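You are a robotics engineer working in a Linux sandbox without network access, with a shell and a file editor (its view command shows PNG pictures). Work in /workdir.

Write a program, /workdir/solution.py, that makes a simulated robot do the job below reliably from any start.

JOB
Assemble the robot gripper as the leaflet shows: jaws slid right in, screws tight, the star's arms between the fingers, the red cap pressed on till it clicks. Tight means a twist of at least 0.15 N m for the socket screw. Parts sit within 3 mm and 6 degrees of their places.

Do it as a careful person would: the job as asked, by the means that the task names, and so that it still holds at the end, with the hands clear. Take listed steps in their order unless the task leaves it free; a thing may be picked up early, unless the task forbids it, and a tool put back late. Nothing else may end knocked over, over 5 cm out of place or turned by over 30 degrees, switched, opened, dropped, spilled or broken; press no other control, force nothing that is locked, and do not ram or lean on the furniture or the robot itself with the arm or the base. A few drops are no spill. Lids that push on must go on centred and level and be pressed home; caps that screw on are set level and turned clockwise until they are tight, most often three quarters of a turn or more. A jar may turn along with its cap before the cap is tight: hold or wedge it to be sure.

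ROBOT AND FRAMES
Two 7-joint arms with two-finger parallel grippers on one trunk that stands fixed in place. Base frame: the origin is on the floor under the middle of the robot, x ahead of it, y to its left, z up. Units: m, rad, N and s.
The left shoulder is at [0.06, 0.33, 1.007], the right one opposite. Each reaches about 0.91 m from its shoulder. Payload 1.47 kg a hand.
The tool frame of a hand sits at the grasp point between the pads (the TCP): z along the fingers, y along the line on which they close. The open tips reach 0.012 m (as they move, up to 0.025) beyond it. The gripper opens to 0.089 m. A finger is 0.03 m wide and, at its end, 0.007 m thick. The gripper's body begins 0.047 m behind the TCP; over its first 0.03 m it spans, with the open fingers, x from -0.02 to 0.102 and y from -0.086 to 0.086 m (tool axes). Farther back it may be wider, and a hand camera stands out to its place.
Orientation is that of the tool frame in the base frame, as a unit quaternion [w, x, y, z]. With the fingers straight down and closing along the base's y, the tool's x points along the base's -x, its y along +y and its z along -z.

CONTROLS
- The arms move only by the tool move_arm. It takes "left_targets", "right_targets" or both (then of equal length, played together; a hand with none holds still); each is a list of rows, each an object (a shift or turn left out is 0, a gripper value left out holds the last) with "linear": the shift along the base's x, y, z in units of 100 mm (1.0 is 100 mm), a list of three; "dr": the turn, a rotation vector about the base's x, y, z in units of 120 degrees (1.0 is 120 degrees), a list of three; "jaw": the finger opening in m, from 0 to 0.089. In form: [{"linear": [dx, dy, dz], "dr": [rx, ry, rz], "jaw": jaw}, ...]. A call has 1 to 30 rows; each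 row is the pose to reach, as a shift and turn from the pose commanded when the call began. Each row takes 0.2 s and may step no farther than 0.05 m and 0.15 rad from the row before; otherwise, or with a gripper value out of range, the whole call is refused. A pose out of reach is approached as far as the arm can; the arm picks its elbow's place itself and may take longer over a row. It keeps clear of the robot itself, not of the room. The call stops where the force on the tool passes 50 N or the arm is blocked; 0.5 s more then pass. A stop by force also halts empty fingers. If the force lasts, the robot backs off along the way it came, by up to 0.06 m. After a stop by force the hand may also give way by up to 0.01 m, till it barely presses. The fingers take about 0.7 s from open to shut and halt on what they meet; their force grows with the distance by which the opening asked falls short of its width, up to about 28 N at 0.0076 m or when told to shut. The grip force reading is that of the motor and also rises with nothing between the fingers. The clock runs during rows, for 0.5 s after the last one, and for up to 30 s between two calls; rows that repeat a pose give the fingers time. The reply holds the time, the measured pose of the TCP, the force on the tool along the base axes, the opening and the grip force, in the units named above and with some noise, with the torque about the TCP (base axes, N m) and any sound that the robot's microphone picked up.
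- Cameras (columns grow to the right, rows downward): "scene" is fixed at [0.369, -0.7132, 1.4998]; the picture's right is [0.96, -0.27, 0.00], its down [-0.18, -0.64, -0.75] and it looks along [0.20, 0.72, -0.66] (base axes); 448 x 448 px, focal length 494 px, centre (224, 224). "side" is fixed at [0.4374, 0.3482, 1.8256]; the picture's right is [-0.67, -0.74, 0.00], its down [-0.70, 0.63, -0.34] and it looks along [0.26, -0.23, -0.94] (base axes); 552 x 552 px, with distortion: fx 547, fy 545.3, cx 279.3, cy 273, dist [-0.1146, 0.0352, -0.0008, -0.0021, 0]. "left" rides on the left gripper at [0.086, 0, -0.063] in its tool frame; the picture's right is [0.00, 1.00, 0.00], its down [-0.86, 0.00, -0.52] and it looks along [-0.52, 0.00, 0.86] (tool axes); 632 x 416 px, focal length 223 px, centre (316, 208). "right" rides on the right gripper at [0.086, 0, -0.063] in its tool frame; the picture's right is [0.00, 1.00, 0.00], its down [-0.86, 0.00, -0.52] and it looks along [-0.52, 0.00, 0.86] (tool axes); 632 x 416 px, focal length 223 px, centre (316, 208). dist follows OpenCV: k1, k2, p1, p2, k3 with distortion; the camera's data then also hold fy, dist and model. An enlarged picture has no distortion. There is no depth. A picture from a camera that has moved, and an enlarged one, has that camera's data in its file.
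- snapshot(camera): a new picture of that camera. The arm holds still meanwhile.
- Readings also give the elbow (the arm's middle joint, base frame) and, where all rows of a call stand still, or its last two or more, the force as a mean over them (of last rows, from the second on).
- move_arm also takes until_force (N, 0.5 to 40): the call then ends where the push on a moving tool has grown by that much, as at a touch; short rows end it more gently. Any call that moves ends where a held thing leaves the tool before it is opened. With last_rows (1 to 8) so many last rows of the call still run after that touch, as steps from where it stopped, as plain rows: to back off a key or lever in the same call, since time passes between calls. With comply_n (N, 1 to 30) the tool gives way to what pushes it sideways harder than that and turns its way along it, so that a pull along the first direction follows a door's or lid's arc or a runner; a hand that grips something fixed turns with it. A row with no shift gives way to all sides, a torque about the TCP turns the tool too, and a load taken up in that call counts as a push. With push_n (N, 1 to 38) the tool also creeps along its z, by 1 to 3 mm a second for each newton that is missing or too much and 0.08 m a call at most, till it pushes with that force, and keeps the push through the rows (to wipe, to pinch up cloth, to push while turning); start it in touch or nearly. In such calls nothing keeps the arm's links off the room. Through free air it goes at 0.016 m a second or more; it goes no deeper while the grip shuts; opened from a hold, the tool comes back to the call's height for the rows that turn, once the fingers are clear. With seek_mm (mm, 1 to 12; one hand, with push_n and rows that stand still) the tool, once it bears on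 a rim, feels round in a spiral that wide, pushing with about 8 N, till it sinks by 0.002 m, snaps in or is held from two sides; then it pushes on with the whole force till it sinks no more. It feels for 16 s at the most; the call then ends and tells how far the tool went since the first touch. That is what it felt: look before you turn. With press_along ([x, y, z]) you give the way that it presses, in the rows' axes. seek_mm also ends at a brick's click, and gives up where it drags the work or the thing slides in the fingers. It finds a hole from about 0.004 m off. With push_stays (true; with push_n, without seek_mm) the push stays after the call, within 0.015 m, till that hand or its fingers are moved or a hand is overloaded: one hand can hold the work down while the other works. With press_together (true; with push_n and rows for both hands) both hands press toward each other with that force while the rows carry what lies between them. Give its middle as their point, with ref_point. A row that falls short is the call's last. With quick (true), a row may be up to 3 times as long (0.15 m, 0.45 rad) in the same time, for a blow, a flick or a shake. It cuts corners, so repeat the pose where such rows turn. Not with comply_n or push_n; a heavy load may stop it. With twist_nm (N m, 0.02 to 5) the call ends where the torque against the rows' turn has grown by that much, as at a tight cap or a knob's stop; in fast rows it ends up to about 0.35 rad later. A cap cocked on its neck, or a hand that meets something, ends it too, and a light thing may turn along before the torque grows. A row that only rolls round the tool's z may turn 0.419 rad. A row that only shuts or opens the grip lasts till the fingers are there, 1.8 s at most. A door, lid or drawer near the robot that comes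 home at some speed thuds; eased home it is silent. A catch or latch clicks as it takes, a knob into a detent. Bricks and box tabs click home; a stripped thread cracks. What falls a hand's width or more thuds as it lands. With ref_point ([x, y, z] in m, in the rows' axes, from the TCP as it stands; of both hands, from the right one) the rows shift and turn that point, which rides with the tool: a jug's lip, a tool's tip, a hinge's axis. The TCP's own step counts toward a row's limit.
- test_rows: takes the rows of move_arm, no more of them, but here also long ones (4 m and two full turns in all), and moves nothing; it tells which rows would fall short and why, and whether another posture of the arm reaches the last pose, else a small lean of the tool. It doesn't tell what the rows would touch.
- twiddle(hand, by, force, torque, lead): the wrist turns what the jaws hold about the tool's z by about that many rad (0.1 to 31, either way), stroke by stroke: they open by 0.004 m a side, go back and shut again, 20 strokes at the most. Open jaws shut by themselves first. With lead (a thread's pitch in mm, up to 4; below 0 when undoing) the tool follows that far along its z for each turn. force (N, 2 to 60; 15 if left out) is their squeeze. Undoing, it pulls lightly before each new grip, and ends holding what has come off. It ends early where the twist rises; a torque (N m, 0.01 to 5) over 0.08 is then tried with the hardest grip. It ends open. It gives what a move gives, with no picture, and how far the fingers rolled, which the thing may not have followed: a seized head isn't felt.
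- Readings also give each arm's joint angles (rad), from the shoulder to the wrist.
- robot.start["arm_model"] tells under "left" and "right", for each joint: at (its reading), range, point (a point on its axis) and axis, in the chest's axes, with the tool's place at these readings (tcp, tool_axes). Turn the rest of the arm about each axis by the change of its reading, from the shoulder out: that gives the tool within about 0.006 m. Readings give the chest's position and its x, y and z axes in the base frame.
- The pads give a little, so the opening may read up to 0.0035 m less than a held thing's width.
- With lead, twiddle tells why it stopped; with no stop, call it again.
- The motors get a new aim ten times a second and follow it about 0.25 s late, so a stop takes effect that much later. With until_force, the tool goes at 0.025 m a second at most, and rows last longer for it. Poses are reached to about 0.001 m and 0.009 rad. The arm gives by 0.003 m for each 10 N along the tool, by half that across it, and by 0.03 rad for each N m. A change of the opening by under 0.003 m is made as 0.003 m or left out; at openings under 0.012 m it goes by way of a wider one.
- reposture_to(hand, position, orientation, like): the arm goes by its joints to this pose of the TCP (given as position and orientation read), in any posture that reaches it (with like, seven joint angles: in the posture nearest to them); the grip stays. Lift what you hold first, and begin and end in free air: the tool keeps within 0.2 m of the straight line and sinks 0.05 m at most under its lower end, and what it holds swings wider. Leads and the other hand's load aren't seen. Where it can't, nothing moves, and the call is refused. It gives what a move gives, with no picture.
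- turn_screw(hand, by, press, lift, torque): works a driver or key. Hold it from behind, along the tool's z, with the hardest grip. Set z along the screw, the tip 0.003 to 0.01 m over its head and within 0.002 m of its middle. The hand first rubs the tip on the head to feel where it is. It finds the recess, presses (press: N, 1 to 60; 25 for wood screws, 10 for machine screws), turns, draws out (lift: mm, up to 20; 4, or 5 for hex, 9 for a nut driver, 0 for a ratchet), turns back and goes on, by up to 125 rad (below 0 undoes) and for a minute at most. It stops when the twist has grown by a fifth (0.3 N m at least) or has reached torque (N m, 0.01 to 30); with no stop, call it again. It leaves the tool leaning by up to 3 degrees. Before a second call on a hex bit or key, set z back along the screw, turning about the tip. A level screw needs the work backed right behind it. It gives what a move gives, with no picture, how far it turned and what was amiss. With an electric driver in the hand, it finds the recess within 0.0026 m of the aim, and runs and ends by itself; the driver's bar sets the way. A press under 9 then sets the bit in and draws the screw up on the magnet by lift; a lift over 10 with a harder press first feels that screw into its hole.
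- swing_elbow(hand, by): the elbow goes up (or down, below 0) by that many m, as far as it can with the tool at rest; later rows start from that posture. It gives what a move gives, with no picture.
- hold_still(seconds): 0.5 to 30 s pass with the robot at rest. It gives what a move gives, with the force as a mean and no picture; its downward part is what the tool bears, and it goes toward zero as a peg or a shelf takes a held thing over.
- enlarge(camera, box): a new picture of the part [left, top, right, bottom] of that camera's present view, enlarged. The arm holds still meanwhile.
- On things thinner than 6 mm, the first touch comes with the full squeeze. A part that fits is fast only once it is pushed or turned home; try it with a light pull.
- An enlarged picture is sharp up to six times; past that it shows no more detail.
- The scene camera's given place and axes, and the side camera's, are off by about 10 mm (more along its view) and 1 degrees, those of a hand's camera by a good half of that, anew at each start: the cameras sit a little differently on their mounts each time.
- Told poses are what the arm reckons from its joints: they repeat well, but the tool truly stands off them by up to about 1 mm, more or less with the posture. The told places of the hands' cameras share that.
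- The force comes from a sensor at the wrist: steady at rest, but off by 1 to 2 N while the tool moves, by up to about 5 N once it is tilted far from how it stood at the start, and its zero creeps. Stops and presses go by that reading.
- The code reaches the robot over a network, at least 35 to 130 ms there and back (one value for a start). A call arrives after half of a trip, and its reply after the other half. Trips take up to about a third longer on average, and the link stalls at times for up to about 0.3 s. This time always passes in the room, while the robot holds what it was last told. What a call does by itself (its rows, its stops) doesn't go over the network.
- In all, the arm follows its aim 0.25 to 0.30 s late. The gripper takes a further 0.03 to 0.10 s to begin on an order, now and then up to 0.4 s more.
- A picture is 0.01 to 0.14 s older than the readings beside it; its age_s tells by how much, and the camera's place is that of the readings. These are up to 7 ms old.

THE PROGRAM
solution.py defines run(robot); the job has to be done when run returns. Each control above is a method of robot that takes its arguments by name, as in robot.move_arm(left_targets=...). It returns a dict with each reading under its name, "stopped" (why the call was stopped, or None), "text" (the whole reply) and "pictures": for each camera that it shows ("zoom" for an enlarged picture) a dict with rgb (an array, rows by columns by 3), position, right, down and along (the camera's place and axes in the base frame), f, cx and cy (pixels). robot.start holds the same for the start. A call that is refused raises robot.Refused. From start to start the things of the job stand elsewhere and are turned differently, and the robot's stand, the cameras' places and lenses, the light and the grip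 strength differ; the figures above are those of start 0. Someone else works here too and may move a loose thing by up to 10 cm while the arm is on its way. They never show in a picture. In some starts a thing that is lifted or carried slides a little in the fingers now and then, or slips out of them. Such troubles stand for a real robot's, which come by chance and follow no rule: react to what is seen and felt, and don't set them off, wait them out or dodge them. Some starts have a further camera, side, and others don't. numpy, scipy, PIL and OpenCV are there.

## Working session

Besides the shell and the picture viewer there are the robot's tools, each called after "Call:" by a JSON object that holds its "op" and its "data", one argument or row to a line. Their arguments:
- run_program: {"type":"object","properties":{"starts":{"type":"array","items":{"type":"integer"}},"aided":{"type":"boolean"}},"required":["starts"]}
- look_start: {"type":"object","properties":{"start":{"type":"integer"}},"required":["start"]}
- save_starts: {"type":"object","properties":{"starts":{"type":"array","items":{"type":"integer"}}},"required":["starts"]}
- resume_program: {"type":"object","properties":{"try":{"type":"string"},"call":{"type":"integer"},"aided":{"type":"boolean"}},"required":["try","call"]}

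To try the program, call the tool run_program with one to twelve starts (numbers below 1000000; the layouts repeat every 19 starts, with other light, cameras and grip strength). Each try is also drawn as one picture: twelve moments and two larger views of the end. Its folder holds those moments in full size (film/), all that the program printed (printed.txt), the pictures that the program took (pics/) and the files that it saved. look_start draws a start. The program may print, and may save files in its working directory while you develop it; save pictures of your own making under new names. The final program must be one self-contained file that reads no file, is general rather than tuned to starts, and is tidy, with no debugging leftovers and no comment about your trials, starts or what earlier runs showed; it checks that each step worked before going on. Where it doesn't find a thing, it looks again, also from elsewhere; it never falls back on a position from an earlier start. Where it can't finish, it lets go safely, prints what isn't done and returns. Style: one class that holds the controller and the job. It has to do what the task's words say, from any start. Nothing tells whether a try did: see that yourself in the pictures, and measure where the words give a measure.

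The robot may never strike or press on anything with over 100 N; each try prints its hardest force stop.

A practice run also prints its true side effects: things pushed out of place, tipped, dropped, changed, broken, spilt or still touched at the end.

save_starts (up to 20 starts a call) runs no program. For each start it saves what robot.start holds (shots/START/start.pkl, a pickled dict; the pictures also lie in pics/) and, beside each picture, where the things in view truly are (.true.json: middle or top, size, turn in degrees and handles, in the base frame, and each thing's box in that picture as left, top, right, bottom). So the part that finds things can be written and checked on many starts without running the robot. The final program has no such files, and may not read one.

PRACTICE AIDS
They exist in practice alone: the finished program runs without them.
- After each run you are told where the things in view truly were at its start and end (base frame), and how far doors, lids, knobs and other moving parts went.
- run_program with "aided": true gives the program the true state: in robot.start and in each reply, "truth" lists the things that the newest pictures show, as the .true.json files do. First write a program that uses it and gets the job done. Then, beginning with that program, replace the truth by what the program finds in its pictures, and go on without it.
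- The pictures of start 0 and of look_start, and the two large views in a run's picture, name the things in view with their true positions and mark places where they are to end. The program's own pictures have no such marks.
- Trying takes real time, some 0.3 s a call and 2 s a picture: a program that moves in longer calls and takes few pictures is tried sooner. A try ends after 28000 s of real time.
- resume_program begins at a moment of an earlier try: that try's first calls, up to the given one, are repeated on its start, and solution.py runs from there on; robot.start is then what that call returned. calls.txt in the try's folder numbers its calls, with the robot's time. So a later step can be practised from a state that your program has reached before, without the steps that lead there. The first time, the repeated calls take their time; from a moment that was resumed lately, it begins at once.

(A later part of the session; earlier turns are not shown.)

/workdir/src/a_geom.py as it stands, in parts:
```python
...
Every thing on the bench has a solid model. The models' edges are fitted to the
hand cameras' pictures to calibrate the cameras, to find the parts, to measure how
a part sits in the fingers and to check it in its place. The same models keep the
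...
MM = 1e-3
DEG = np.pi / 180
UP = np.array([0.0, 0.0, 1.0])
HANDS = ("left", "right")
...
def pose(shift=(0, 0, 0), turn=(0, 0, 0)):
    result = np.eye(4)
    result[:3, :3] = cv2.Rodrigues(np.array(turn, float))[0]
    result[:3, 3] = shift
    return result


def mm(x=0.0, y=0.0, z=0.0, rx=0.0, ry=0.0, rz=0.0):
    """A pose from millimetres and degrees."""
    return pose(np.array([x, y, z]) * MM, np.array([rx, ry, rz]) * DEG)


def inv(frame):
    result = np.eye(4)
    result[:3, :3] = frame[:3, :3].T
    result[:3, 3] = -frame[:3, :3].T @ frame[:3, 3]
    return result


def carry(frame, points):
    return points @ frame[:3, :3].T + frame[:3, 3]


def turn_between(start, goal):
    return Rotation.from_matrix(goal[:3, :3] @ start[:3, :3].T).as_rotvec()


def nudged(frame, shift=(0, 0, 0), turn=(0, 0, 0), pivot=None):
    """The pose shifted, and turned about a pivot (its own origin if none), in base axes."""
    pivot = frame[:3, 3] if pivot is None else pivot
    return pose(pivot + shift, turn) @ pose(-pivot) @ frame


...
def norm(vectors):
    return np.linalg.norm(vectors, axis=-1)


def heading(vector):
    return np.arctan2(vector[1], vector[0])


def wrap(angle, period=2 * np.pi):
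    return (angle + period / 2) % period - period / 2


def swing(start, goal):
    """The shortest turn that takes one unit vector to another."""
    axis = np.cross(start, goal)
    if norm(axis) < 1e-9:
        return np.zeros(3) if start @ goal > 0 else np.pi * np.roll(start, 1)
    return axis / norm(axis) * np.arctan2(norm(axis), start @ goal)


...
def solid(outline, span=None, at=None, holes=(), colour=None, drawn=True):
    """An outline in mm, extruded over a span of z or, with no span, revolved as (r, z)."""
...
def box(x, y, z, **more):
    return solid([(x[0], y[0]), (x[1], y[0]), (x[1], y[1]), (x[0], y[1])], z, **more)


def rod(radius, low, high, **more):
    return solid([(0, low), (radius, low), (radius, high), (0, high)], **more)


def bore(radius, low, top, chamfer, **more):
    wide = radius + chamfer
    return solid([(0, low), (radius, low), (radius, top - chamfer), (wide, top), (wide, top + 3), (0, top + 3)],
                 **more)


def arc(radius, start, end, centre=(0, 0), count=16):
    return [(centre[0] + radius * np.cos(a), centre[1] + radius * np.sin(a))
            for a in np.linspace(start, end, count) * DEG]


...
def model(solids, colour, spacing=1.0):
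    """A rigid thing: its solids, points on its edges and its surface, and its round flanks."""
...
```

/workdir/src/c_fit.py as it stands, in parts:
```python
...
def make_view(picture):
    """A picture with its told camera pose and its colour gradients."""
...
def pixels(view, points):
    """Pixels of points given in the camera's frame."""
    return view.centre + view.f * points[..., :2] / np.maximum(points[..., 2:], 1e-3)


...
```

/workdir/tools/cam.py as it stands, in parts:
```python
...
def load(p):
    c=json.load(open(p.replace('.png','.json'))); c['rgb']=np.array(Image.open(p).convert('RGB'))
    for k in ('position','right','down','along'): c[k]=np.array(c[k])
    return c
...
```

View /workdir/v/a.png

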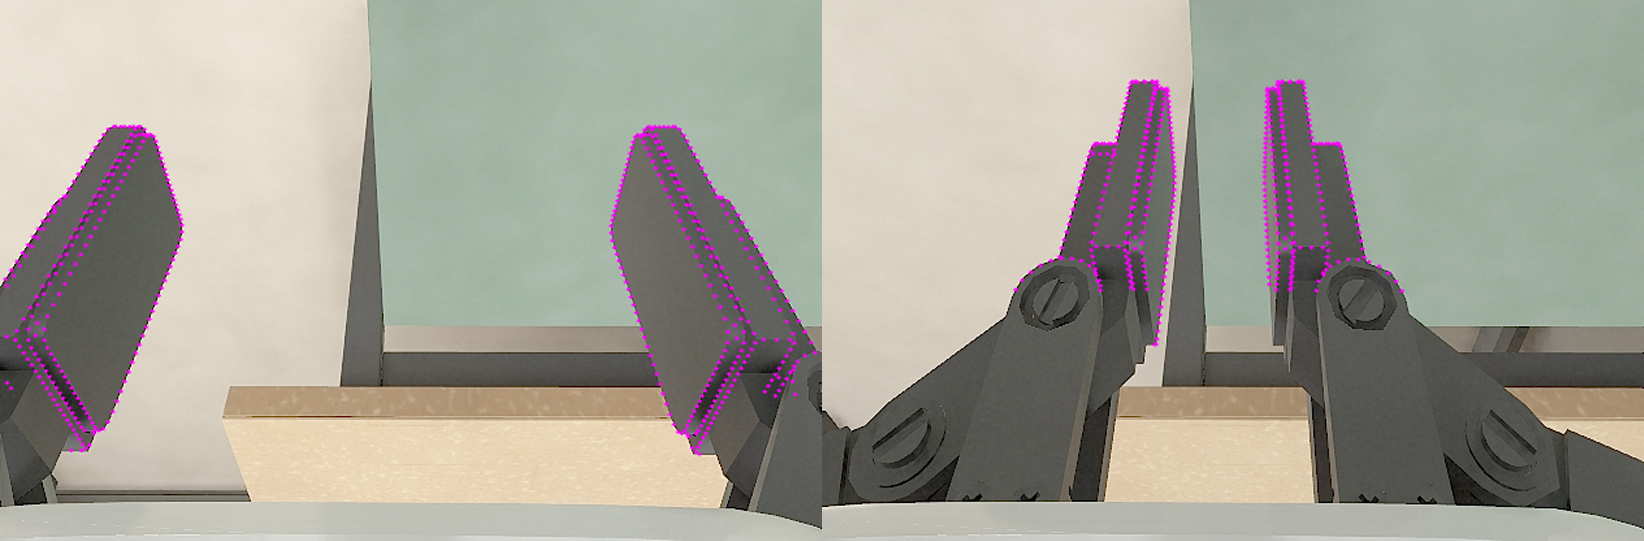

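```bash
cd /workdir; cat > src/b_models.py <<'EOF'


# ---------------------------------------------------------------- the things of the job (mm)

THIRDS = (0, 120, 240)
SIDE_ON = mm(rx=90)


def sector(half_slot, outer, flare_at, flare):
    """The land between two of the body's slots; its slot walls flare towards the rim."""
    rim, hub = np.arcsin((half_slot + flare) / outer) / DEG, np.arcsin(half_slot / 24.35) / DEG
    mirrored = carry(mm(rz=120), np.array([flare_at, -half_slot, 0]))[:2]
    return [(flare_at, half_slot), *arc(outer, rim, 120 - rim), mirrored, *arc(24.35, 120 - hub, hub, count=9)]


def rounded(half_x, half_y, radius):
    return [point for k, (x, y) in enumerate(((1, 1), (-1, 1), (-1, -1), (1, -1)))
            for point in arc(radius, 90 * k, 90 * k + 90, (x * (half_x - radius), y * (half_y - radius)), 3)]


def nosed(half_width, chamfer_x, chamfer_y):
    side = [(-23.45, half_width - chamfer_y), (-23.45 + chamfer_x, half_width), (23.45, half_width)]
    return side + [(x, -y) for x, y in side[::-1]]


def tongue(half_width, back, front, radius):
    side = [(half_width, back), *arc(radius, 0, 90, (half_width - radius, front - radius), 4)]
    return side + [(-x, z) for x, z in side[::-1]]


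def build_models():
    """Each model stands on its origin with z up, as it does in the finished gripper; x points outward."""
    star_arm = [(7, -5.9), *arc(9.3, -141, 141, (50, 0), 11), (7, 5.9)]
    return {
        "body": model([
            box((-75, 75), (-75, 75), (0, 12), drawn=False),
            rod(50, 12, 29, drawn=False),
            rod(62.4, 28, 42, drawn=False),
            solid([(24.3, 41), (62.4, 41), (62.4, 66), (24.3, 66)]),
            *[solid(sector(15.67, 62.4, 55.5, 1.7), (66, 74.9), at=mm(rz=a)) for a in THIRDS],
            *[solid(sector(10.7, 52.75, 46.2, 1.85), (74.9, 84.8), at=mm(rz=a)) for a in THIRDS],
            *[rod(6.4, 12, 18, at=mm(x, y)) for x in (-61, 61) for y in (-61, 61)],
            *[rod(6, 62, 80, at=mm(z=47, rz=a) @ mm(ry=90), drawn=False) for a in (150, 210)],
        ], "metal", 2.0),
        "sleeve": model([solid([(19.5, 0), (23.6, 0), (23.6, 23), (22.6, 24), (20.5, 24), (19.5, 23)])],
                        "bronze", 1.5),
        "piston": model([solid([(0, 0), (18.85, 0), (18.85, 22), (17.9, 23), (15, 23), (15, 43), (14, 44), (6.95, 44),
                                (6.95, 87), (6, 88), (4.5, 88), (4.5, 109.5), (3, 111), (0, 111)])], "metal", 1.5),
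        "jaw": model([
            solid(nosed(14.9, 3.9, 2.9), (0, 7.9)),
            solid(nosed(9.9, 2.9, 1.9), (7.9, 18)),
            box((-14.4, 23.45), (-9.9, 9.9), (10, 30.9), holes=[bore(5.3, 19, 30.9, 0.8, at=mm(14.5)),
                                                                bore(4.2, 19, 30.9, 0.8, at=mm(-5))]),
        ], "black", 1.5),
        "cover": model([solid([(7.9, 0), (22.5, 0), (22.5, 2.3), (12, 2.3), (12, 13.8), (11, 14.8), (7.9, 14.8)])],
                       "blue", 1.5),
        "dowel": model([solid([(0, 0), (4, 0), (5, 1), (5, 21), (4, 22), (0, 22)])], "metal", 0.8),
        "finger": model([
            box((-19.6, 20), (-11.9, 11.9), (0, 12.9), holes=[bore(4.5, -3, 12.9, 1, at=mm(-10.5))]),
            solid([(2.3, 12.9), (20, 12.9), (20, 40), (11, 61.7), (2.3, 61.7)], (-11.9, 11.9), at=SIDE_ON),
            box((0.9, 2.3), (-8.8, 8.8), (44.3, 59.7)),
        ], "metal", 1.5),
        "screw": model([solid([(0, 0), (3.3, 0), (4, 0.7), (4, 20), (6.5, 20), (6.5, 27.8), (3.6, 27.8), (3.6, 23),
                               (0, 23)])], "black", 0.8),
        "star": model([
            solid([(4.95, 0), (10.1, 0), (10.1, 13.9), (4.95, 13.9)]),
            *[solid(star_arm, (0, 3.6), at=mm(rz=a)) for a in THIRDS],
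        ], "yellow", 2.0),
        "cap": model([solid([(0, 10), (4.7, 10), (4.7, 0), (10, 0), (10, 12.8), (7, 15.8), (0, 15.8)])], "red"),
        "key": model([
            rod(3.3, 0, 83),
            solid([(0, 82.5), (4.9, 82.5), (8.5, 99), (0, 99)]),
            solid(rounded(37.3, 9.4, 3), (99, 117)),
        ], "yellow", 2.0),
        "holder": model([solid(rounded(21.9, 21.9, 3), (0, 49.3), holes=[bore(3.8, 10, 49.3, 1)]),
                         box((-8.9, 8.9), (-38, 38), (0, 3))], "white", 2.0),
        "rack": model([solid(rounded(34.9, 57.4, 4), (0, 21.6),
                             holes=[bore(radius, low, 21.6, 1, at=mm(x, y)) for y in (-40, 0, 40)
                                    for x, radius, low in ((-20, 5.5, 14), (20, 4.5, 4))]),
                       box((-8.9, 8.9), (-73.4, 73.4), (0, 3))], "white", 2.0),
        "fingertip": model([
            solid(tongue(14.6, -38.6, -1.4, 2.9), (-2.1, 0), at=SIDE_ON),
            solid(tongue(15.7, -39.8, 0, 3.7), (-7, -2.1), at=SIDE_ON),
            solid(tongue(7.9, -50, -7.1, 7.2), (-13.8, -7), at=SIDE_ON),
            rod(6, -13.2, 13.2, at=mm(0, 10.7, -45.9, ry=90)),
            solid([(1, -43), (17, -43), (38, -60), (38, -80), (-14, -80), (-14, -62)], (-12.5, 12.5),
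                  at=mm(rz=90) @ SIDE_ON, drawn=False),
        ], "black", 1.0),
    }


# ---------------------------------------------------------------- the robot's hand

CAMERA_MOUNT = mm(86, 0, -63) @ mm(ry=-31.11) @ mm(rz=90)
FINGERS_DOWN = mm(ry=180)


def tip_reach(opening):
    """How far the fingertips stand beyond the TCP: their links swing on an arc."""
    return np.sqrt(0.055 ** 2 - (opening / 2 - 0.009) ** 2) - 0.0299


def fingertip_poses(opening):
    return [mm(rz=side) @ pose((0, opening / 2, tip_reach(opening))) for side in (0, 180)]


def tool_pose(position, yaw, lean=(0, 0, 0)):
    return pose(position, lean) @ pose(turn=UP * yaw) @ FINGERS_DOWN


def lean_and_yaw(tool):
    lean = swing(-UP, tool[:3, 2])
    return lean, heading((pose(turn=-lean) @ tool @ FINGERS_DOWN)[:3, 0])
EOF
cat > src/e_motion.py <<'EOF'


class GripperAssembly:
    """The controller of both arms and the job."""

    def __init__(self, robot):
        self.robot = robot
        self.models = build_models()
        self.arms = {hand: self.describe_arm(hand) for hand in HANDS}
        self.reply = None
        self.read(robot.start)

    # ------------------------------------------------------------ arms

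    def describe_arm(self, hand):
        start = self.robot.start
        chain = start["arm_model"][hand]
        points, axes = np.array(chain["point"]), np.array(chain["axis"])
        forearm = points[4] - points[3]
        return Record(
            name=hand, side=1 if hand == "left" else -1, shoulder=points[0] + start["chest position"],
            upper=norm(points[3] - points[0]), fore=norm(forearm),
            crook=np.arccos(abs(forearm @ axes[4]) / norm(forearm)),
            wrist_offset=norm(np.cross(chain["tcp"] - points[5], axes[6])),
            length=abs((chain["tcp"] - points[5]) @ axes[6]),
            lens=make_view(start["pictures"][hand]), mount_error=np.eye(4), base_error=np.zeros(3),
            bias=np.zeros(3), held=None)

    def read(self, reply):
        self.reply = reply
        for hand, arm in self.arms.items():
            w, x, y, z = reply[f"{hand}_orientation"]
            arm.told = np.array(reply[f"{hand}_position"])
            arm.tool = pose(arm.told + arm.bias, Rotation.from_quat([x, y, z, w]).as_rotvec())
            arm.force = np.array(reply[f"{hand}_ft_force"])
            arm.torque = np.array(reply[f"{hand}_torque"])
            arm.opening = reply[f"{hand}_gripper_width"]
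            arm.joints = np.array(reply[f"{hand}_joint angles"])
        return reply

    @staticmethod
    def posture(arm, tools):
        """The elbow-up posture for tool poses: its spare reach, wrist bend, wrist roll and first joints."""
        along = tools[..., :3, 2]
        flange = tools[..., :3, 3] - arm.length * along - arm.shoulder
        forearm = flange / norm(flange)[..., None]
        for _ in range(4):
            outward = forearm - (forearm * along).sum(-1, keepdims=True) * along
            outward /= norm(outward)[..., None] + 1e-9
            wrist = flange - arm.wrist_offset * outward
            span = np.clip(norm(wrist), 0.1, arm.upper + arm.fore - 1e-6)
            rise = np.arcsin(wrist[..., 2] / norm(wrist))
            lift = rise + np.arccos((arm.upper ** 2 + span ** 2 - arm.fore ** 2) / (2 * arm.upper * span))
            dip = rise - np.arccos((arm.fore ** 2 + span ** 2 - arm.upper ** 2) / (2 * arm.fore * span)) - arm.crook
            bearing = np.arctan2(wrist[..., 1], wrist[..., 0])
            forearm = np.stack([np.cos(dip) * np.cos(bearing), np.cos(dip) * np.sin(bearing), np.sin(dip)], -1)
        return Record(spare=arm.upper + arm.fore - norm(wrist), bearing=bearing, lift=lift, dip=dip,
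                      bend=np.arccos(np.clip((forearm * along).sum(-1), -1, 1)),
                      roll=np.arctan2((outward * tools[..., :3, 1]).sum(-1), (outward * tools[..., :3, 0]).sum(-1)))

    def within_reach(self, arm, tool):
        """The pose, leaned outward as far as it takes to reach it."""
        outward = (tool[:3, 3] - arm.shoulder) * (1, 1, 0)
        axis = np.cross(outward / norm(outward), UP)
        for _ in range(25):
            if self.posture(arm, tool).spare > 0.008:
                break
            tool = nudged(tool, turn=axis * 2 * DEG)
        return tool

    def path(self, arm, goals, step):
        """Poses through the goals, a row apart, turning the way that keeps the wrist inside its range."""
        start = arm.tool
        now = self.posture(arm, start)
        roll = arm.side * arm.joints[6]
        wound = now.bearing + roll + wrap(now.roll - roll)
        poses = []
        for goal in goals:
            then = self.posture(arm, goal)
            (lean, yaw), (last_lean, last_yaw) = lean_and_yaw(start), lean_and_yaw(goal)
            expected = then.bearing + then.roll - wound
            turn = expected + wrap(last_yaw - yaw - expected)
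            if abs(wrap(turn)) < 0.15:
                turn = wrap(turn)
            shift = goal[:3, 3] - start[:3, 3]
            count = int(max(norm(shift) / step, np.hypot(turn, norm(last_lean - lean)) / 0.135)) + 1
            poses += [tool_pose(start[:3, 3] + share * shift, yaw + share * turn, lean + share * (last_lean - lean))
                      for share in np.arange(1, count + 1) / count]
            start, wound = goal, wound + turn
        return poses

    def play(self, arm, poses, jaw=None, **options):
        """Sends poses as rows, in as many calls as it takes. Gives why it stopped, or None."""
        origin = arm.tool
        while poses:
            rows = []
            while poses and len(rows) < 30 and (not rows or norm(turn_between(origin, poses[0])) < 2.9):
                last, poses = poses[0], poses[1:]
                rows.append({"linear": ((last[:3, 3] - origin[:3, 3]) / 0.1).tolist(),
                             "dr": (turn_between(origin, last) / (120 * DEG)).tolist()})
            if jaw is not None:
                rows[0]["jaw"] = float(np.clip(jaw, 0, 0.089))
            self.read(self.robot.move_arm(**{f"{arm.name}_targets": rows}, **options))
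            if self.reply["stopped"]:
                break
            origin = last
        return self.reply["stopped"]

    def move(self, arm, *goals, step=0.045, rest=0, **options):
        poses = self.path(arm, goals, step)
        return self.play(arm, poses + poses[-1:] * rest, **options)

    def reposture(self, arm, tool):
        """Takes the arm to a pose by its joints, with the elbow up and the shoulder facing its way."""
        aim = self.posture(arm, tool)
        like = [-arm.side * aim.bearing, 1.39 - aim.lift, 0, aim.lift - aim.dip + 0.18, 0, aim.bend,
                arm.side * aim.roll]
        x, y, z, w = Rotation.from_matrix(tool[:3, :3]).as_quat()
        self.read(self.robot.reposture_to(hand=arm.name, position=(tool[:3, 3] - arm.bias).tolist(),
                                          orientation=[w, x, y, z], like=[float(angle) for angle in like]))

    # ------------------------------------------------------------ pictures

    def adopt(self, arm, picture):
        """A hand camera's picture with the calibration applied and the hand's own fingers as screens."""
        view = make_view(picture)
        view.tool = pose(arm.base_error) @ view.told @ inv(CAMERA_MOUNT)
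        view.camera = view.tool @ CAMERA_MOUNT @ arm.mount_error
        view.opening = arm.opening
        view.screens = [(self.models["fingertip"], view.tool @ place) for place in fingertip_poses(arm.opening)]
        return view

    def look(self, arm, points=None):
        """A picture from the hand's camera, enlarged to the given points if there are any."""
        if points is None:
            picture = self.robot.snapshot(camera=arm.name)["pictures"][arm.name]
        else:
            size = arm.lens.size
            spots = np.clip(pixels(arm.lens, carry(inv(arm.tool @ CAMERA_MOUNT @ arm.mount_error), points)), 0, size)
            half = size / 2 * np.clip(((np.ptp(spots, axis=0) + 8) / size).max(), 1 / 6, 0.95)
            middle = np.clip((spots.min(0) + spots.max(0)) / 2, half, size - half)
            frame = np.round(np.r_[middle - half, middle + half]).astype(int).tolist()
            picture = self.robot.enlarge(camera=arm.name, box=frame)["pictures"]["zoom"]
        view = self.adopt(arm, picture)
        arm.tool = view.tool
        arm.bias = view.tool[:3, 3] - arm.told
        return view
EOF
cat > dev_collect.py <<'EOF'

import pickle,time
np.set_printoptions(precision=3,suppress=True,linewidth=200)
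def run(robot):
    j=GripperAssembly(robot); log=[]
    sc=np.array([t['centre'] for t in robot.start['truth'] if 'screw' in t['name']]).mean(0)
    B=np.array([round((sc[0]+0.085)/0.05)*0.05+0.01,round((sc[1]+0.245)/0.05)*0.05,0.74])
    def pic(arm,tag,pts=None):
        v=j.look(arm,pts); log.append(dict(hand=arm.name,tag=tag,opening=arm.opening,pic=dict(rgb=v.rgb,position=v.told[:3,3],right=v.told[:3,0],down=v.told[:3,1],along=v.told[:3,2],f=v.f,cx=v.centre[0]+.5,cy=v.centre[1]+.5),told=arm.told,joints=arm.joints))
    out=open('out.txt','w')
    def go(arm,T,**kw):
        T=j.within_reach(arm,T); s=j.move(arm,T,rest=1,**kw); p=j.posture(arm,T)
        print(arm.name,s,T[:3,3],(arm.tool[:3,3]-T[:3,3])/MM,arm.joints,np.array([p.bearing,p.bend,p.roll,p.spare]),j.reply['clock'],file=out)
    for arm in j.arms.values():
        try: j.reposture(arm,tool_pose((0.60,0.22*arm.side,1.06),np.pi)); print(arm.joints,j.reply['clock'],file=out)
        except robot.Refused as e: print('refused',e,file=out)
        go(arm,tool_pose((0.62,0.22*arm.side,1.06),np.pi),jaw=0.03); j.move(arm,arm.tool)
        pic(arm,'lookout')
        pic(arm,'tips',carry(arm.tool,np.array([[15,25,28],[-15,-25,-22],[15,-35,-25],[15,35,-25]])*MM))
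    for arm in j.arms.values(): go(arm,tool_pose((0.45,0.5*arm.side,1.05),np.pi))
    for arm in j.arms.values():
        s=arm.side
        for x,y,yaw,body in ((-0.08,0.38,0.7,0),(-0.08,0.17,0.1,0),(-0.02,0,0.1,1),(-0.01,0,1.5,1),(0,0,2.9,1),(0,0.02,4.3,1),(0.05,0.17,3.14,0),(0.06,0.38,3.3,0)):
            go(arm,tool_pose(B+(x,y*s,0.19 if body else 0.23),yaw*s))
            if not body or yaw in(0.1,2.9): pic(arm,'wide')
            if body: pic(arm,'body',B+np.array([[x,y,z] for x,y in arc(0.07,0,360) for z in (0.04,0.085)]))
        go(arm,tool_pose((0.45,0.5*arm.side,1.05),np.pi))
    pickle.dump(dict(B=B,log=log,truth=robot.start['truth']),open('log.pkl','wb'))
EOF
cat src/a_geom.py src/b_models.py src/c_fit.py src/e_motion.py dev_collect.py > solution.py; python3 -c "
import solution,pickle,types
r=types.SimpleNamespace(start=pickle.load(open('shots/2/start.pkl','rb'))); j=solution.GripperAssembly(r)
for a in j.arms.values(): print(a.upper,a.fore,a.crook,a.wrist_offset,a.length,a.joints,j.posture(a,a.tool))
"
```

```text
0.2976952972419954 0.3511655450069098 0.22251035075895365 0.07605161858586575 0.24678680000000003 [ 0.094  0.159  0.428  1.688 -0.068  1.309 -2.608] namespace(spare=np.float64(0.12929465534779883), bearing=np.float64(-0.4867296743578516), lift=np.float64(1.2484301388683272), dip=np.float64(-0.2637383378032072), bend=np.float64(1.3070579889916893), roll=np.float64(-2.6568629785652753))
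0.29766608809200956 0.35119729497819313 0.22258423666194008 0.07603643914418992 0.24684141999999995 [ 1.318 -0.698 -0.77   2.211 -0.466  1.482 -2.417] namespace(spare=np.float64(0.2536760625949365), bearing=np.float64(0.2633901551303644), lift=np.float64(1.8430750800824365), dip=np.float64(-0.22032367845132553), bend=np.float64(1.3485421765501144), roll=np.float64(2.876070088071664))
```

Call:
{"op": "run_program", "data": {
  "starts": [4,5],
  "aided": true
}}

```text
start 4: the program ran to its end; ended at 71 s after 50 calls; force stops 0; side effects: none; picture: runs/007_start4/film.png
truly, at the start (base frame, m): bronze guide sleeve middle [0.757, 0.412, 0.752], turned -26.0 degrees; piston middle [0.831, 0.175, 0.796], turned -164.0 degrees; blue chip cover middle [0.565, 0.072, 0.748], turned 90.0 degrees; black base jaw middle [0.615, 0.221, 0.755], turned -30.0 degrees; dowel pin middle [0.736, -0.34, 0.751], turned -102.0 degrees; aluminium finger middle [0.73, 0.183, 0.771], turned 121.0 degrees; black base jaw middle [0.552, 0.295, 0.755], turned 107.0 degrees; dowel pin middle [0.739, -0.171, 0.751], turned -67.0 degrees; aluminium finger middle [0.773, 0.312, 0.771], turned -162.0 degrees; black base jaw middle [0.57, 0.415, 0.755], turned -126.0 degrees; dowel pin middle [0.492, 0.089, 0.751], turned 72.0 degrees; aluminium finger middle [0.718, 0.301, 0.771], turned -105.0 degrees; brass pusher star middle [0.714, -0.322, 0.747], turned -56.0 degrees; socket screw middle [0.615, -0.155, 0.758], turned -90.0 degrees; socket screw middle [0.615, -0.195, 0.758], turned -90.0 degrees; socket screw middle [0.615, -0.235, 0.758], turned -90.0 degrees
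truly, at the end (base frame, m): bronze guide sleeve middle [0.757, 0.412, 0.752], turned -26.0 degrees; piston middle [0.831, 0.175, 0.796], turned -164.0 degrees; blue chip cover middle [0.565, 0.072, 0.748], turned 90.0 degrees; black base jaw middle [0.615, 0.221, 0.755], turned -30.0 degrees; dowel pin middle [0.736, -0.34, 0.751], turned -102.0 degrees; aluminium finger middle [0.73, 0.183, 0.771], turned 121.0 degrees; black base jaw middle [0.552, 0.295, 0.755], turned 107.0 degrees; dowel pin middle [0.739, -0.171, 0.751], turned -67.0 degrees; aluminium finger middle [0.773, 0.312, 0.771], turned -162.0 degrees; black base jaw middle [0.57, 0.415, 0.755], turned -126.0 degrees; dowel pin middle [0.492, 0.089, 0.751], turned 72.0 degrees; aluminium finger middle [0.718, 0.301, 0.771], turned -105.0 degrees; brass pusher star middle [0.714, -0.322, 0.747], turned -56.0 degrees; socket screw middle [0.615, -0.155, 0.758], turned -90.0 degrees; socket screw middle [0.615, -0.195, 0.758], turned -90.0 degrees; socket screw middle [0.615, -0.235, 0.758], turned -90.0 degrees

start 5: the program ran to its end; ended at 70 s after 50 calls; force stops 0; side effects: none; picture: runs/007_start5/film.png
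truly, at the start (base frame, m): bronze guide sleeve middle [0.589, 0.022, 0.752], turned -10.0 degrees; piston middle [0.562, 0.166, 0.796], turned 78.0 degrees; blue chip cover middle [0.555, -0.188, 0.748], turned 154.0 degrees; black base jaw middle [0.375, 0.152, 0.755], turned 133.0 degrees; dowel pin middle [0.42, -0.339, 0.751], turned 56.0 degrees; aluminium finger middle [0.467, 0.194, 0.771], turned 23.0 degrees; black base jaw middle [0.315, 0.273, 0.755], turned 41.0 degrees; dowel pin middle [0.536, -0.376, 0.751], turned -71.0 degrees; aluminium finger middle [0.514, 0.25, 0.771], turned 99.0 degrees; black base jaw middle [0.31, 0.344, 0.755], turned -139.0 degrees; dowel pin middle [0.368, -0.134, 0.751], turned -117.0 degrees; aluminium finger middle [0.483, 0.309, 0.771], turned -95.0 degrees; brass pusher star middle [0.417, -0.382, 0.747], turned -68.0 degrees; socket screw middle [0.365, -0.205, 0.758], turned -90.0 degrees; socket screw middle [0.365, -0.245, 0.758], turned -90.0 degrees; socket screw middle [0.365, -0.285, 0.758], turned -90.0 degrees
truly, at the end (base frame, m): bronze guide sleeve middle [0.589, 0.022, 0.752], turned -10.0 degrees; piston middle [0.562, 0.166, 0.796], turned 78.0 degrees; blue chip cover middle [0.555, -0.188, 0.748], turned 154.0 degrees; black base jaw middle [0.375, 0.152, 0.755], turned 133.0 degrees; dowel pin middle [0.42, -0.339, 0.751], turned 56.0 degrees; aluminium finger middle [0.467, 0.194, 0.771], turned 23.0 degrees; black base jaw middle [0.315, 0.273, 0.755], turned 41.0 degrees; dowel pin middle [0.536, -0.376, 0.751], turned -71.0 degrees; aluminium finger middle [0.514, 0.25, 0.771], turned 99.0 degrees; black base jaw middle [0.31, 0.344, 0.755], turned -139.0 degrees; dowel pin middle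 [0.368, -0.134, 0.751], turned -117.0 degrees; aluminium finger middle [0.483, 0.309, 0.771], turned -95.0 degrees; brass pusher star middle [0.417, -0.382, 0.747], turned -68.0 degrees; socket screw middle [0.365, -0.205, 0.758], turned -90.0 degrees; socket screw middle [0.365, -0.245, 0.758], turned -90.0 degrees; socket screw middle [0.365, -0.285, 0.758], turned -90.0 degrees
```

```bash
cd /workdir; cat runs/007_start4/out.txt runs/007_start5/out.txt | tr -s ' '
```

```text
[ 0.236 0.258 -0.044 1.45 0.014 1.433 0.194] 4.5
left None [0.62 0.22 1.06] [ 0.2 0.5 -0.9] [ 0.227 0.333 -0.045 1.347 0.017 1.461 0.182] [-0.194 1.464 0.194 0.07 ] 5.5
[ 0.175 0.26 0.033 1.447 -0.01 1.436 0.208] 9.9
right None [ 0.62 -0.22 1.06] [-0.6 -1.2 -0.5] [ 0.166 0.33 0.031 1.353 -0.007 1.457 0.197] [ 0.194 1.463 -0.194 0.07 ] 11.0
left None [0.45 0.5 1.05] [ 0.135 -0.057 0.489] [-0.066 -0.195 -0.307 1.998 -0.066 1.325 -0.354] [ 0.411 1.326 -0.411 0.195] 15.1
right None [ 0.45 -0.5 1.05] [-0.595 0.507 0.394] [-0.138 -0.194 -0.248 2.004 -0.051 1.325 -0.368] [-0.411 1.326 0.411 0.195] 17.7
left None [0.63 0.43 0.97] [-0.665 1.043 0.589] [-0.065 0.368 -0.133 1.553 0.052 1.222 -2.642] [ 0.174 1.221 -2.615 0.104] 23.1
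left None [0.63 0.22 0.97] [-0.285 -0.775 -0.8 ] [ 0.127 0.377 0.082 1.545 -0.033 1.218 -2.827] [-0.191 1.224 -2.851 0.102] 25.1
left None [0.69 0.05 0.93] [-0.695 0.175 -0.868] [ 0.365 0.92 0.131 0.78 -0.105 1.447 -2.587] [-0.418 1.439 -2.623 0.012] 27.0
left None [0.7 0.05 0.93] [0.726 0.011 1.265] [ 0.438 0.932 -0.058 0.763 0.047 1.415 -1.241] [-0.413 1.398 -1.229 0.013] 30.1
left None [0.71 0.05 0.93] [-0.277 -0.117 0.233] [ 0.541 0.934 -0.309 0.794 0.25 1.367 0.077] [-0.407 1.357 0.165 0.013] 33.2
left None [0.71 0.07 0.93] [ 0.423 -0.08 -0.438] [ 0.567 0.974 -0.473 0.749 0.396 1.443 1.408] [-0.381 1.408 1.539 0.011] 36.4
left None [0.76 0.22 0.97] [ 0.485 0.318 -0.094] [ 0.279 0.911 -0.309 0.726 0.253 1.422 0.073] [-0.156 1.406 0.154 0.009] 39.1
left None [0.77 0.43 0.97] [-0.647 0.535 -0.133] [ 0.021 0.918 -0.401 0.742 0.33 1.389 -0.091] [0.14 1.357 0.019 0.01 ] 41.1
left None [0.45 0.5 1.05] [ 0.06 -0.162 0.337] [ 0.152 -0.215 -0.506 1.998 -0.099 1.33 -0.318] [ 0.411 1.326 -0.411 0.195] 43.8
right None [ 0.63 -0.33 0.97] [0.105 0.207 0.294] [ 0.016 0.335 -0.017 1.602 0. 1.204 -2.44 ] [-0. 1.207 2.442 0.112] 48.4
right None [ 0.63 -0.12 0.97] [ 0.429 -0.429 -0.278] [ 0.253 0.487 0.133 1.382 -0.065 1.281 -2.651] [0.353 1.273 2.689 0.078] 50.2
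right None [0.69 0.05 0.93] [-0.148 0.005 -0.415] [ 0.471 0.93 0.162 0.819 -0.14 1.218 -2.454] [0.543 1.237 2.499 0.012] 52.9
right None [0.7 0.05 0.93] [-0.119 -0.103 1.02 ] [ 0.548 0.948 -0.031 0.785 0.031 1.203 -1.117] [0.536 1.193 1.106 0.013] 56.9
right None [0.71 0.05 0.93] [ 0.523 -0.162 -0.749] [ 0.653 0.962 -0.286 0.805 0.258 1.155 0.201] [ 0.529 1.149 -0.287 0.013] 60.0
right None [0.71 0.03 0.93] [-0.647 -0.124 -0.212] [ 0.702 0.97 -0.461 0.81 0.41 1.22 1.517] [ 0.506 1.184 -1.664 0.014] 63.1
right None [ 0.76 -0.12 0.97] [0.428 0.088 0.292] [ 0.424 0.873 -0.297 0.831 0.246 1.253 0.201] [ 0.291 1.243 -0.29 0.015] 65.8
right None [ 0.77 -0.33 0.97] [-0.765 -0.775 -1.51 ] [ 0.145 0.911 -0.363 0.745 0.297 1.415 0.056] [-0. 1.416 -0.158 0.008] 67.7
right None [ 0.45 -0.5 1.05] [0.196 1.163 1.112] [ 0.225 -0.227 -0.569 2.004 -0.127 1.328 -0.304] [-0.411 1.326 0.411 0.195] 70.5
[ 0.215 0.262 -0.016 1.445 0.005 1.438 0.197] 4.6
left None [0.62 0.22 1.06] [-0.6 0.1 -0.5] [ 0.209 0.326 -0.019 1.358 0.003 1.452 0.188] [-0.194 1.464 0.194 0.07 ] 5.7
[ 0.213 0.258 -0.014 1.45 0.002 1.436 0.202] 10.6
right None [ 0.62 -0.22 1.06] [-0.2 -0.1 0.5] [ 0.208 0.328 -0.016 1.351 0.002 1.456 0.19 ] [ 0.194 1.464 -0.194 0.07 ] 12.2
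left None [0.45 0.5 1.05] [-0.191 0.017 0.681] [-0.089 -0.187 -0.291 1.991 -0.054 1.332 -0.363] [ 0.411 1.326 -0.411 0.195] 16.0
right None [ 0.45 -0.5 1.05] [0.169 0.508 0.435] [-0.096 -0.187 -0.288 1.995 -0.052 1.33 -0.367] [-0.411 1.326 0.411 0.195] 18.5
left None [0.38 0.38 0.97] [ 0.009 0.217 -0.019] [ 0.326 -0.553 -0.415 2.496 -0.237 1.169 -2.379] [ 0.155 1.142 -2.596 0.324] 23.1
left None [0.38 0.17 0.97] [ 0.215 -0.549 0.317] [ 0.679 -0.379 -0.194 2.398 -0.079 1.122 -2.51 ] [-0.464 1.113 -2.578 0.297] 25.3
left None [0.44 0. 0.93] [-0.185 0.323 -0.327] [ 0.778 0.147 -0.07 1.972 0.012 1.019 -2.337] [-0.715 1.023 -2.326 0.189] 27.3
left None [0.45 0. 0.93] [ 0.511 0.524 -0.303] [ 0.831 0.176 -0.138 1.936 0.024 1.031 -0.963] [-0.703 1.03 -0.939 0.182] 30.6
left None [0.46 0. 0.93] [-0.129 0.064 0.594] [ 0.894 0.197 -0.222 1.909 0.051 1.038 0.415] [-0.69 1.038 0.448 0.175] 33.8
left None [0.46 0.02 0.93] [-0.172 0.048 0.222] [ 1.028 0.169 -0.389 1.957 0.07 1.031 1.77 ] [-0.66 1.025 1.818 0.186] 37.2
left None [0.51 0.17 0.97] [ 0.315 0.322 -0.064] [ 0.787 0.031 -0.452 1.998 0.014 1.115 0.325] [-0.342 1.114 0.34 0.196] 40.0
left None [0.52 0.38 0.97] [-0.539 -0.635 -0.345] [ 0.538 -0.03 -0.639 2.059 -0.019 1.103 0.065] [0.108 1.106 0.05 0.209] 42.0
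left None [0.45 0.5 1.05] [0.021 0.573 0.09 ] [ 0.508 -0.276 -0.808 1.99 -0.204 1.349 -0.234] [ 0.411 1.326 -0.411 0.195] 43.8
right None [ 0.38 -0.38 0.97] [ 0.069 -0.592 -0.265] [ 0.318 -0.55 -0.412 2.499 -0.234 1.168 -2.384] [-0.155 1.142 2.597 0.324] 48.5
right None [ 0.38 -0.17 0.97] [-0.789 0.68 -0.012] [ 0.672 -0.387 -0.187 2.41 -0.077 1.114 -2.513] [0.464 1.114 2.578 0.297] 50.7
right None [0.44 0. 0.93] [ 0.486 -0.224 -0.127] [ 0.773 0.148 -0.063 1.972 0.012 1.021 -2.34 ] [0.715 1.023 2.327 0.189] 52.7
right None [0.45 0. 0.93] [-0.132 -0.2 0.658] [ 0.826 0.171 -0.131 1.944 0.026 1.028 -0.956] [0.702 1.03 0.939 0.182] 56.1
right None [0.46 0. 0.93] [ 0.813 -0.178 -0.115] [ 0.888 0.201 -0.215 1.909 0.051 1.035 0.412] [ 0.69 1.037 -0.448 0.175] 59.5
right None [ 0.46 -0.02 0.93] [-0.786 0.223 -0.621] [ 1.031 0.166 -0.393 1.965 0.077 1.023 1.763] [ 0.659 1.025 -1.818 0.186] 62.8
right None [ 0.51 -0.17 0.97] [-0.371 -0.087 0.865] [ 0.798 0.021 -0.461 2.012 0.01 1.103 0.332] [ 0.341 1.114 -0.34 0.196] 65.7
right None [ 0.52 -0.38 0.97] [-0.22 -0.091 -0.281] [ 0.545 -0.03 -0.646 2.061 -0.026 1.101 0.073] [-0.109 1.106 -0.05 0.209] 67.9
right None [ 0.45 -0.5 1.05] [ 0.778 -0.289 -0.135] [ 0.529 -0.281 -0.829 1.993 -0.211 1.347 -0.234] [-0.411 1.326 0.411 0.195] 69.8
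```

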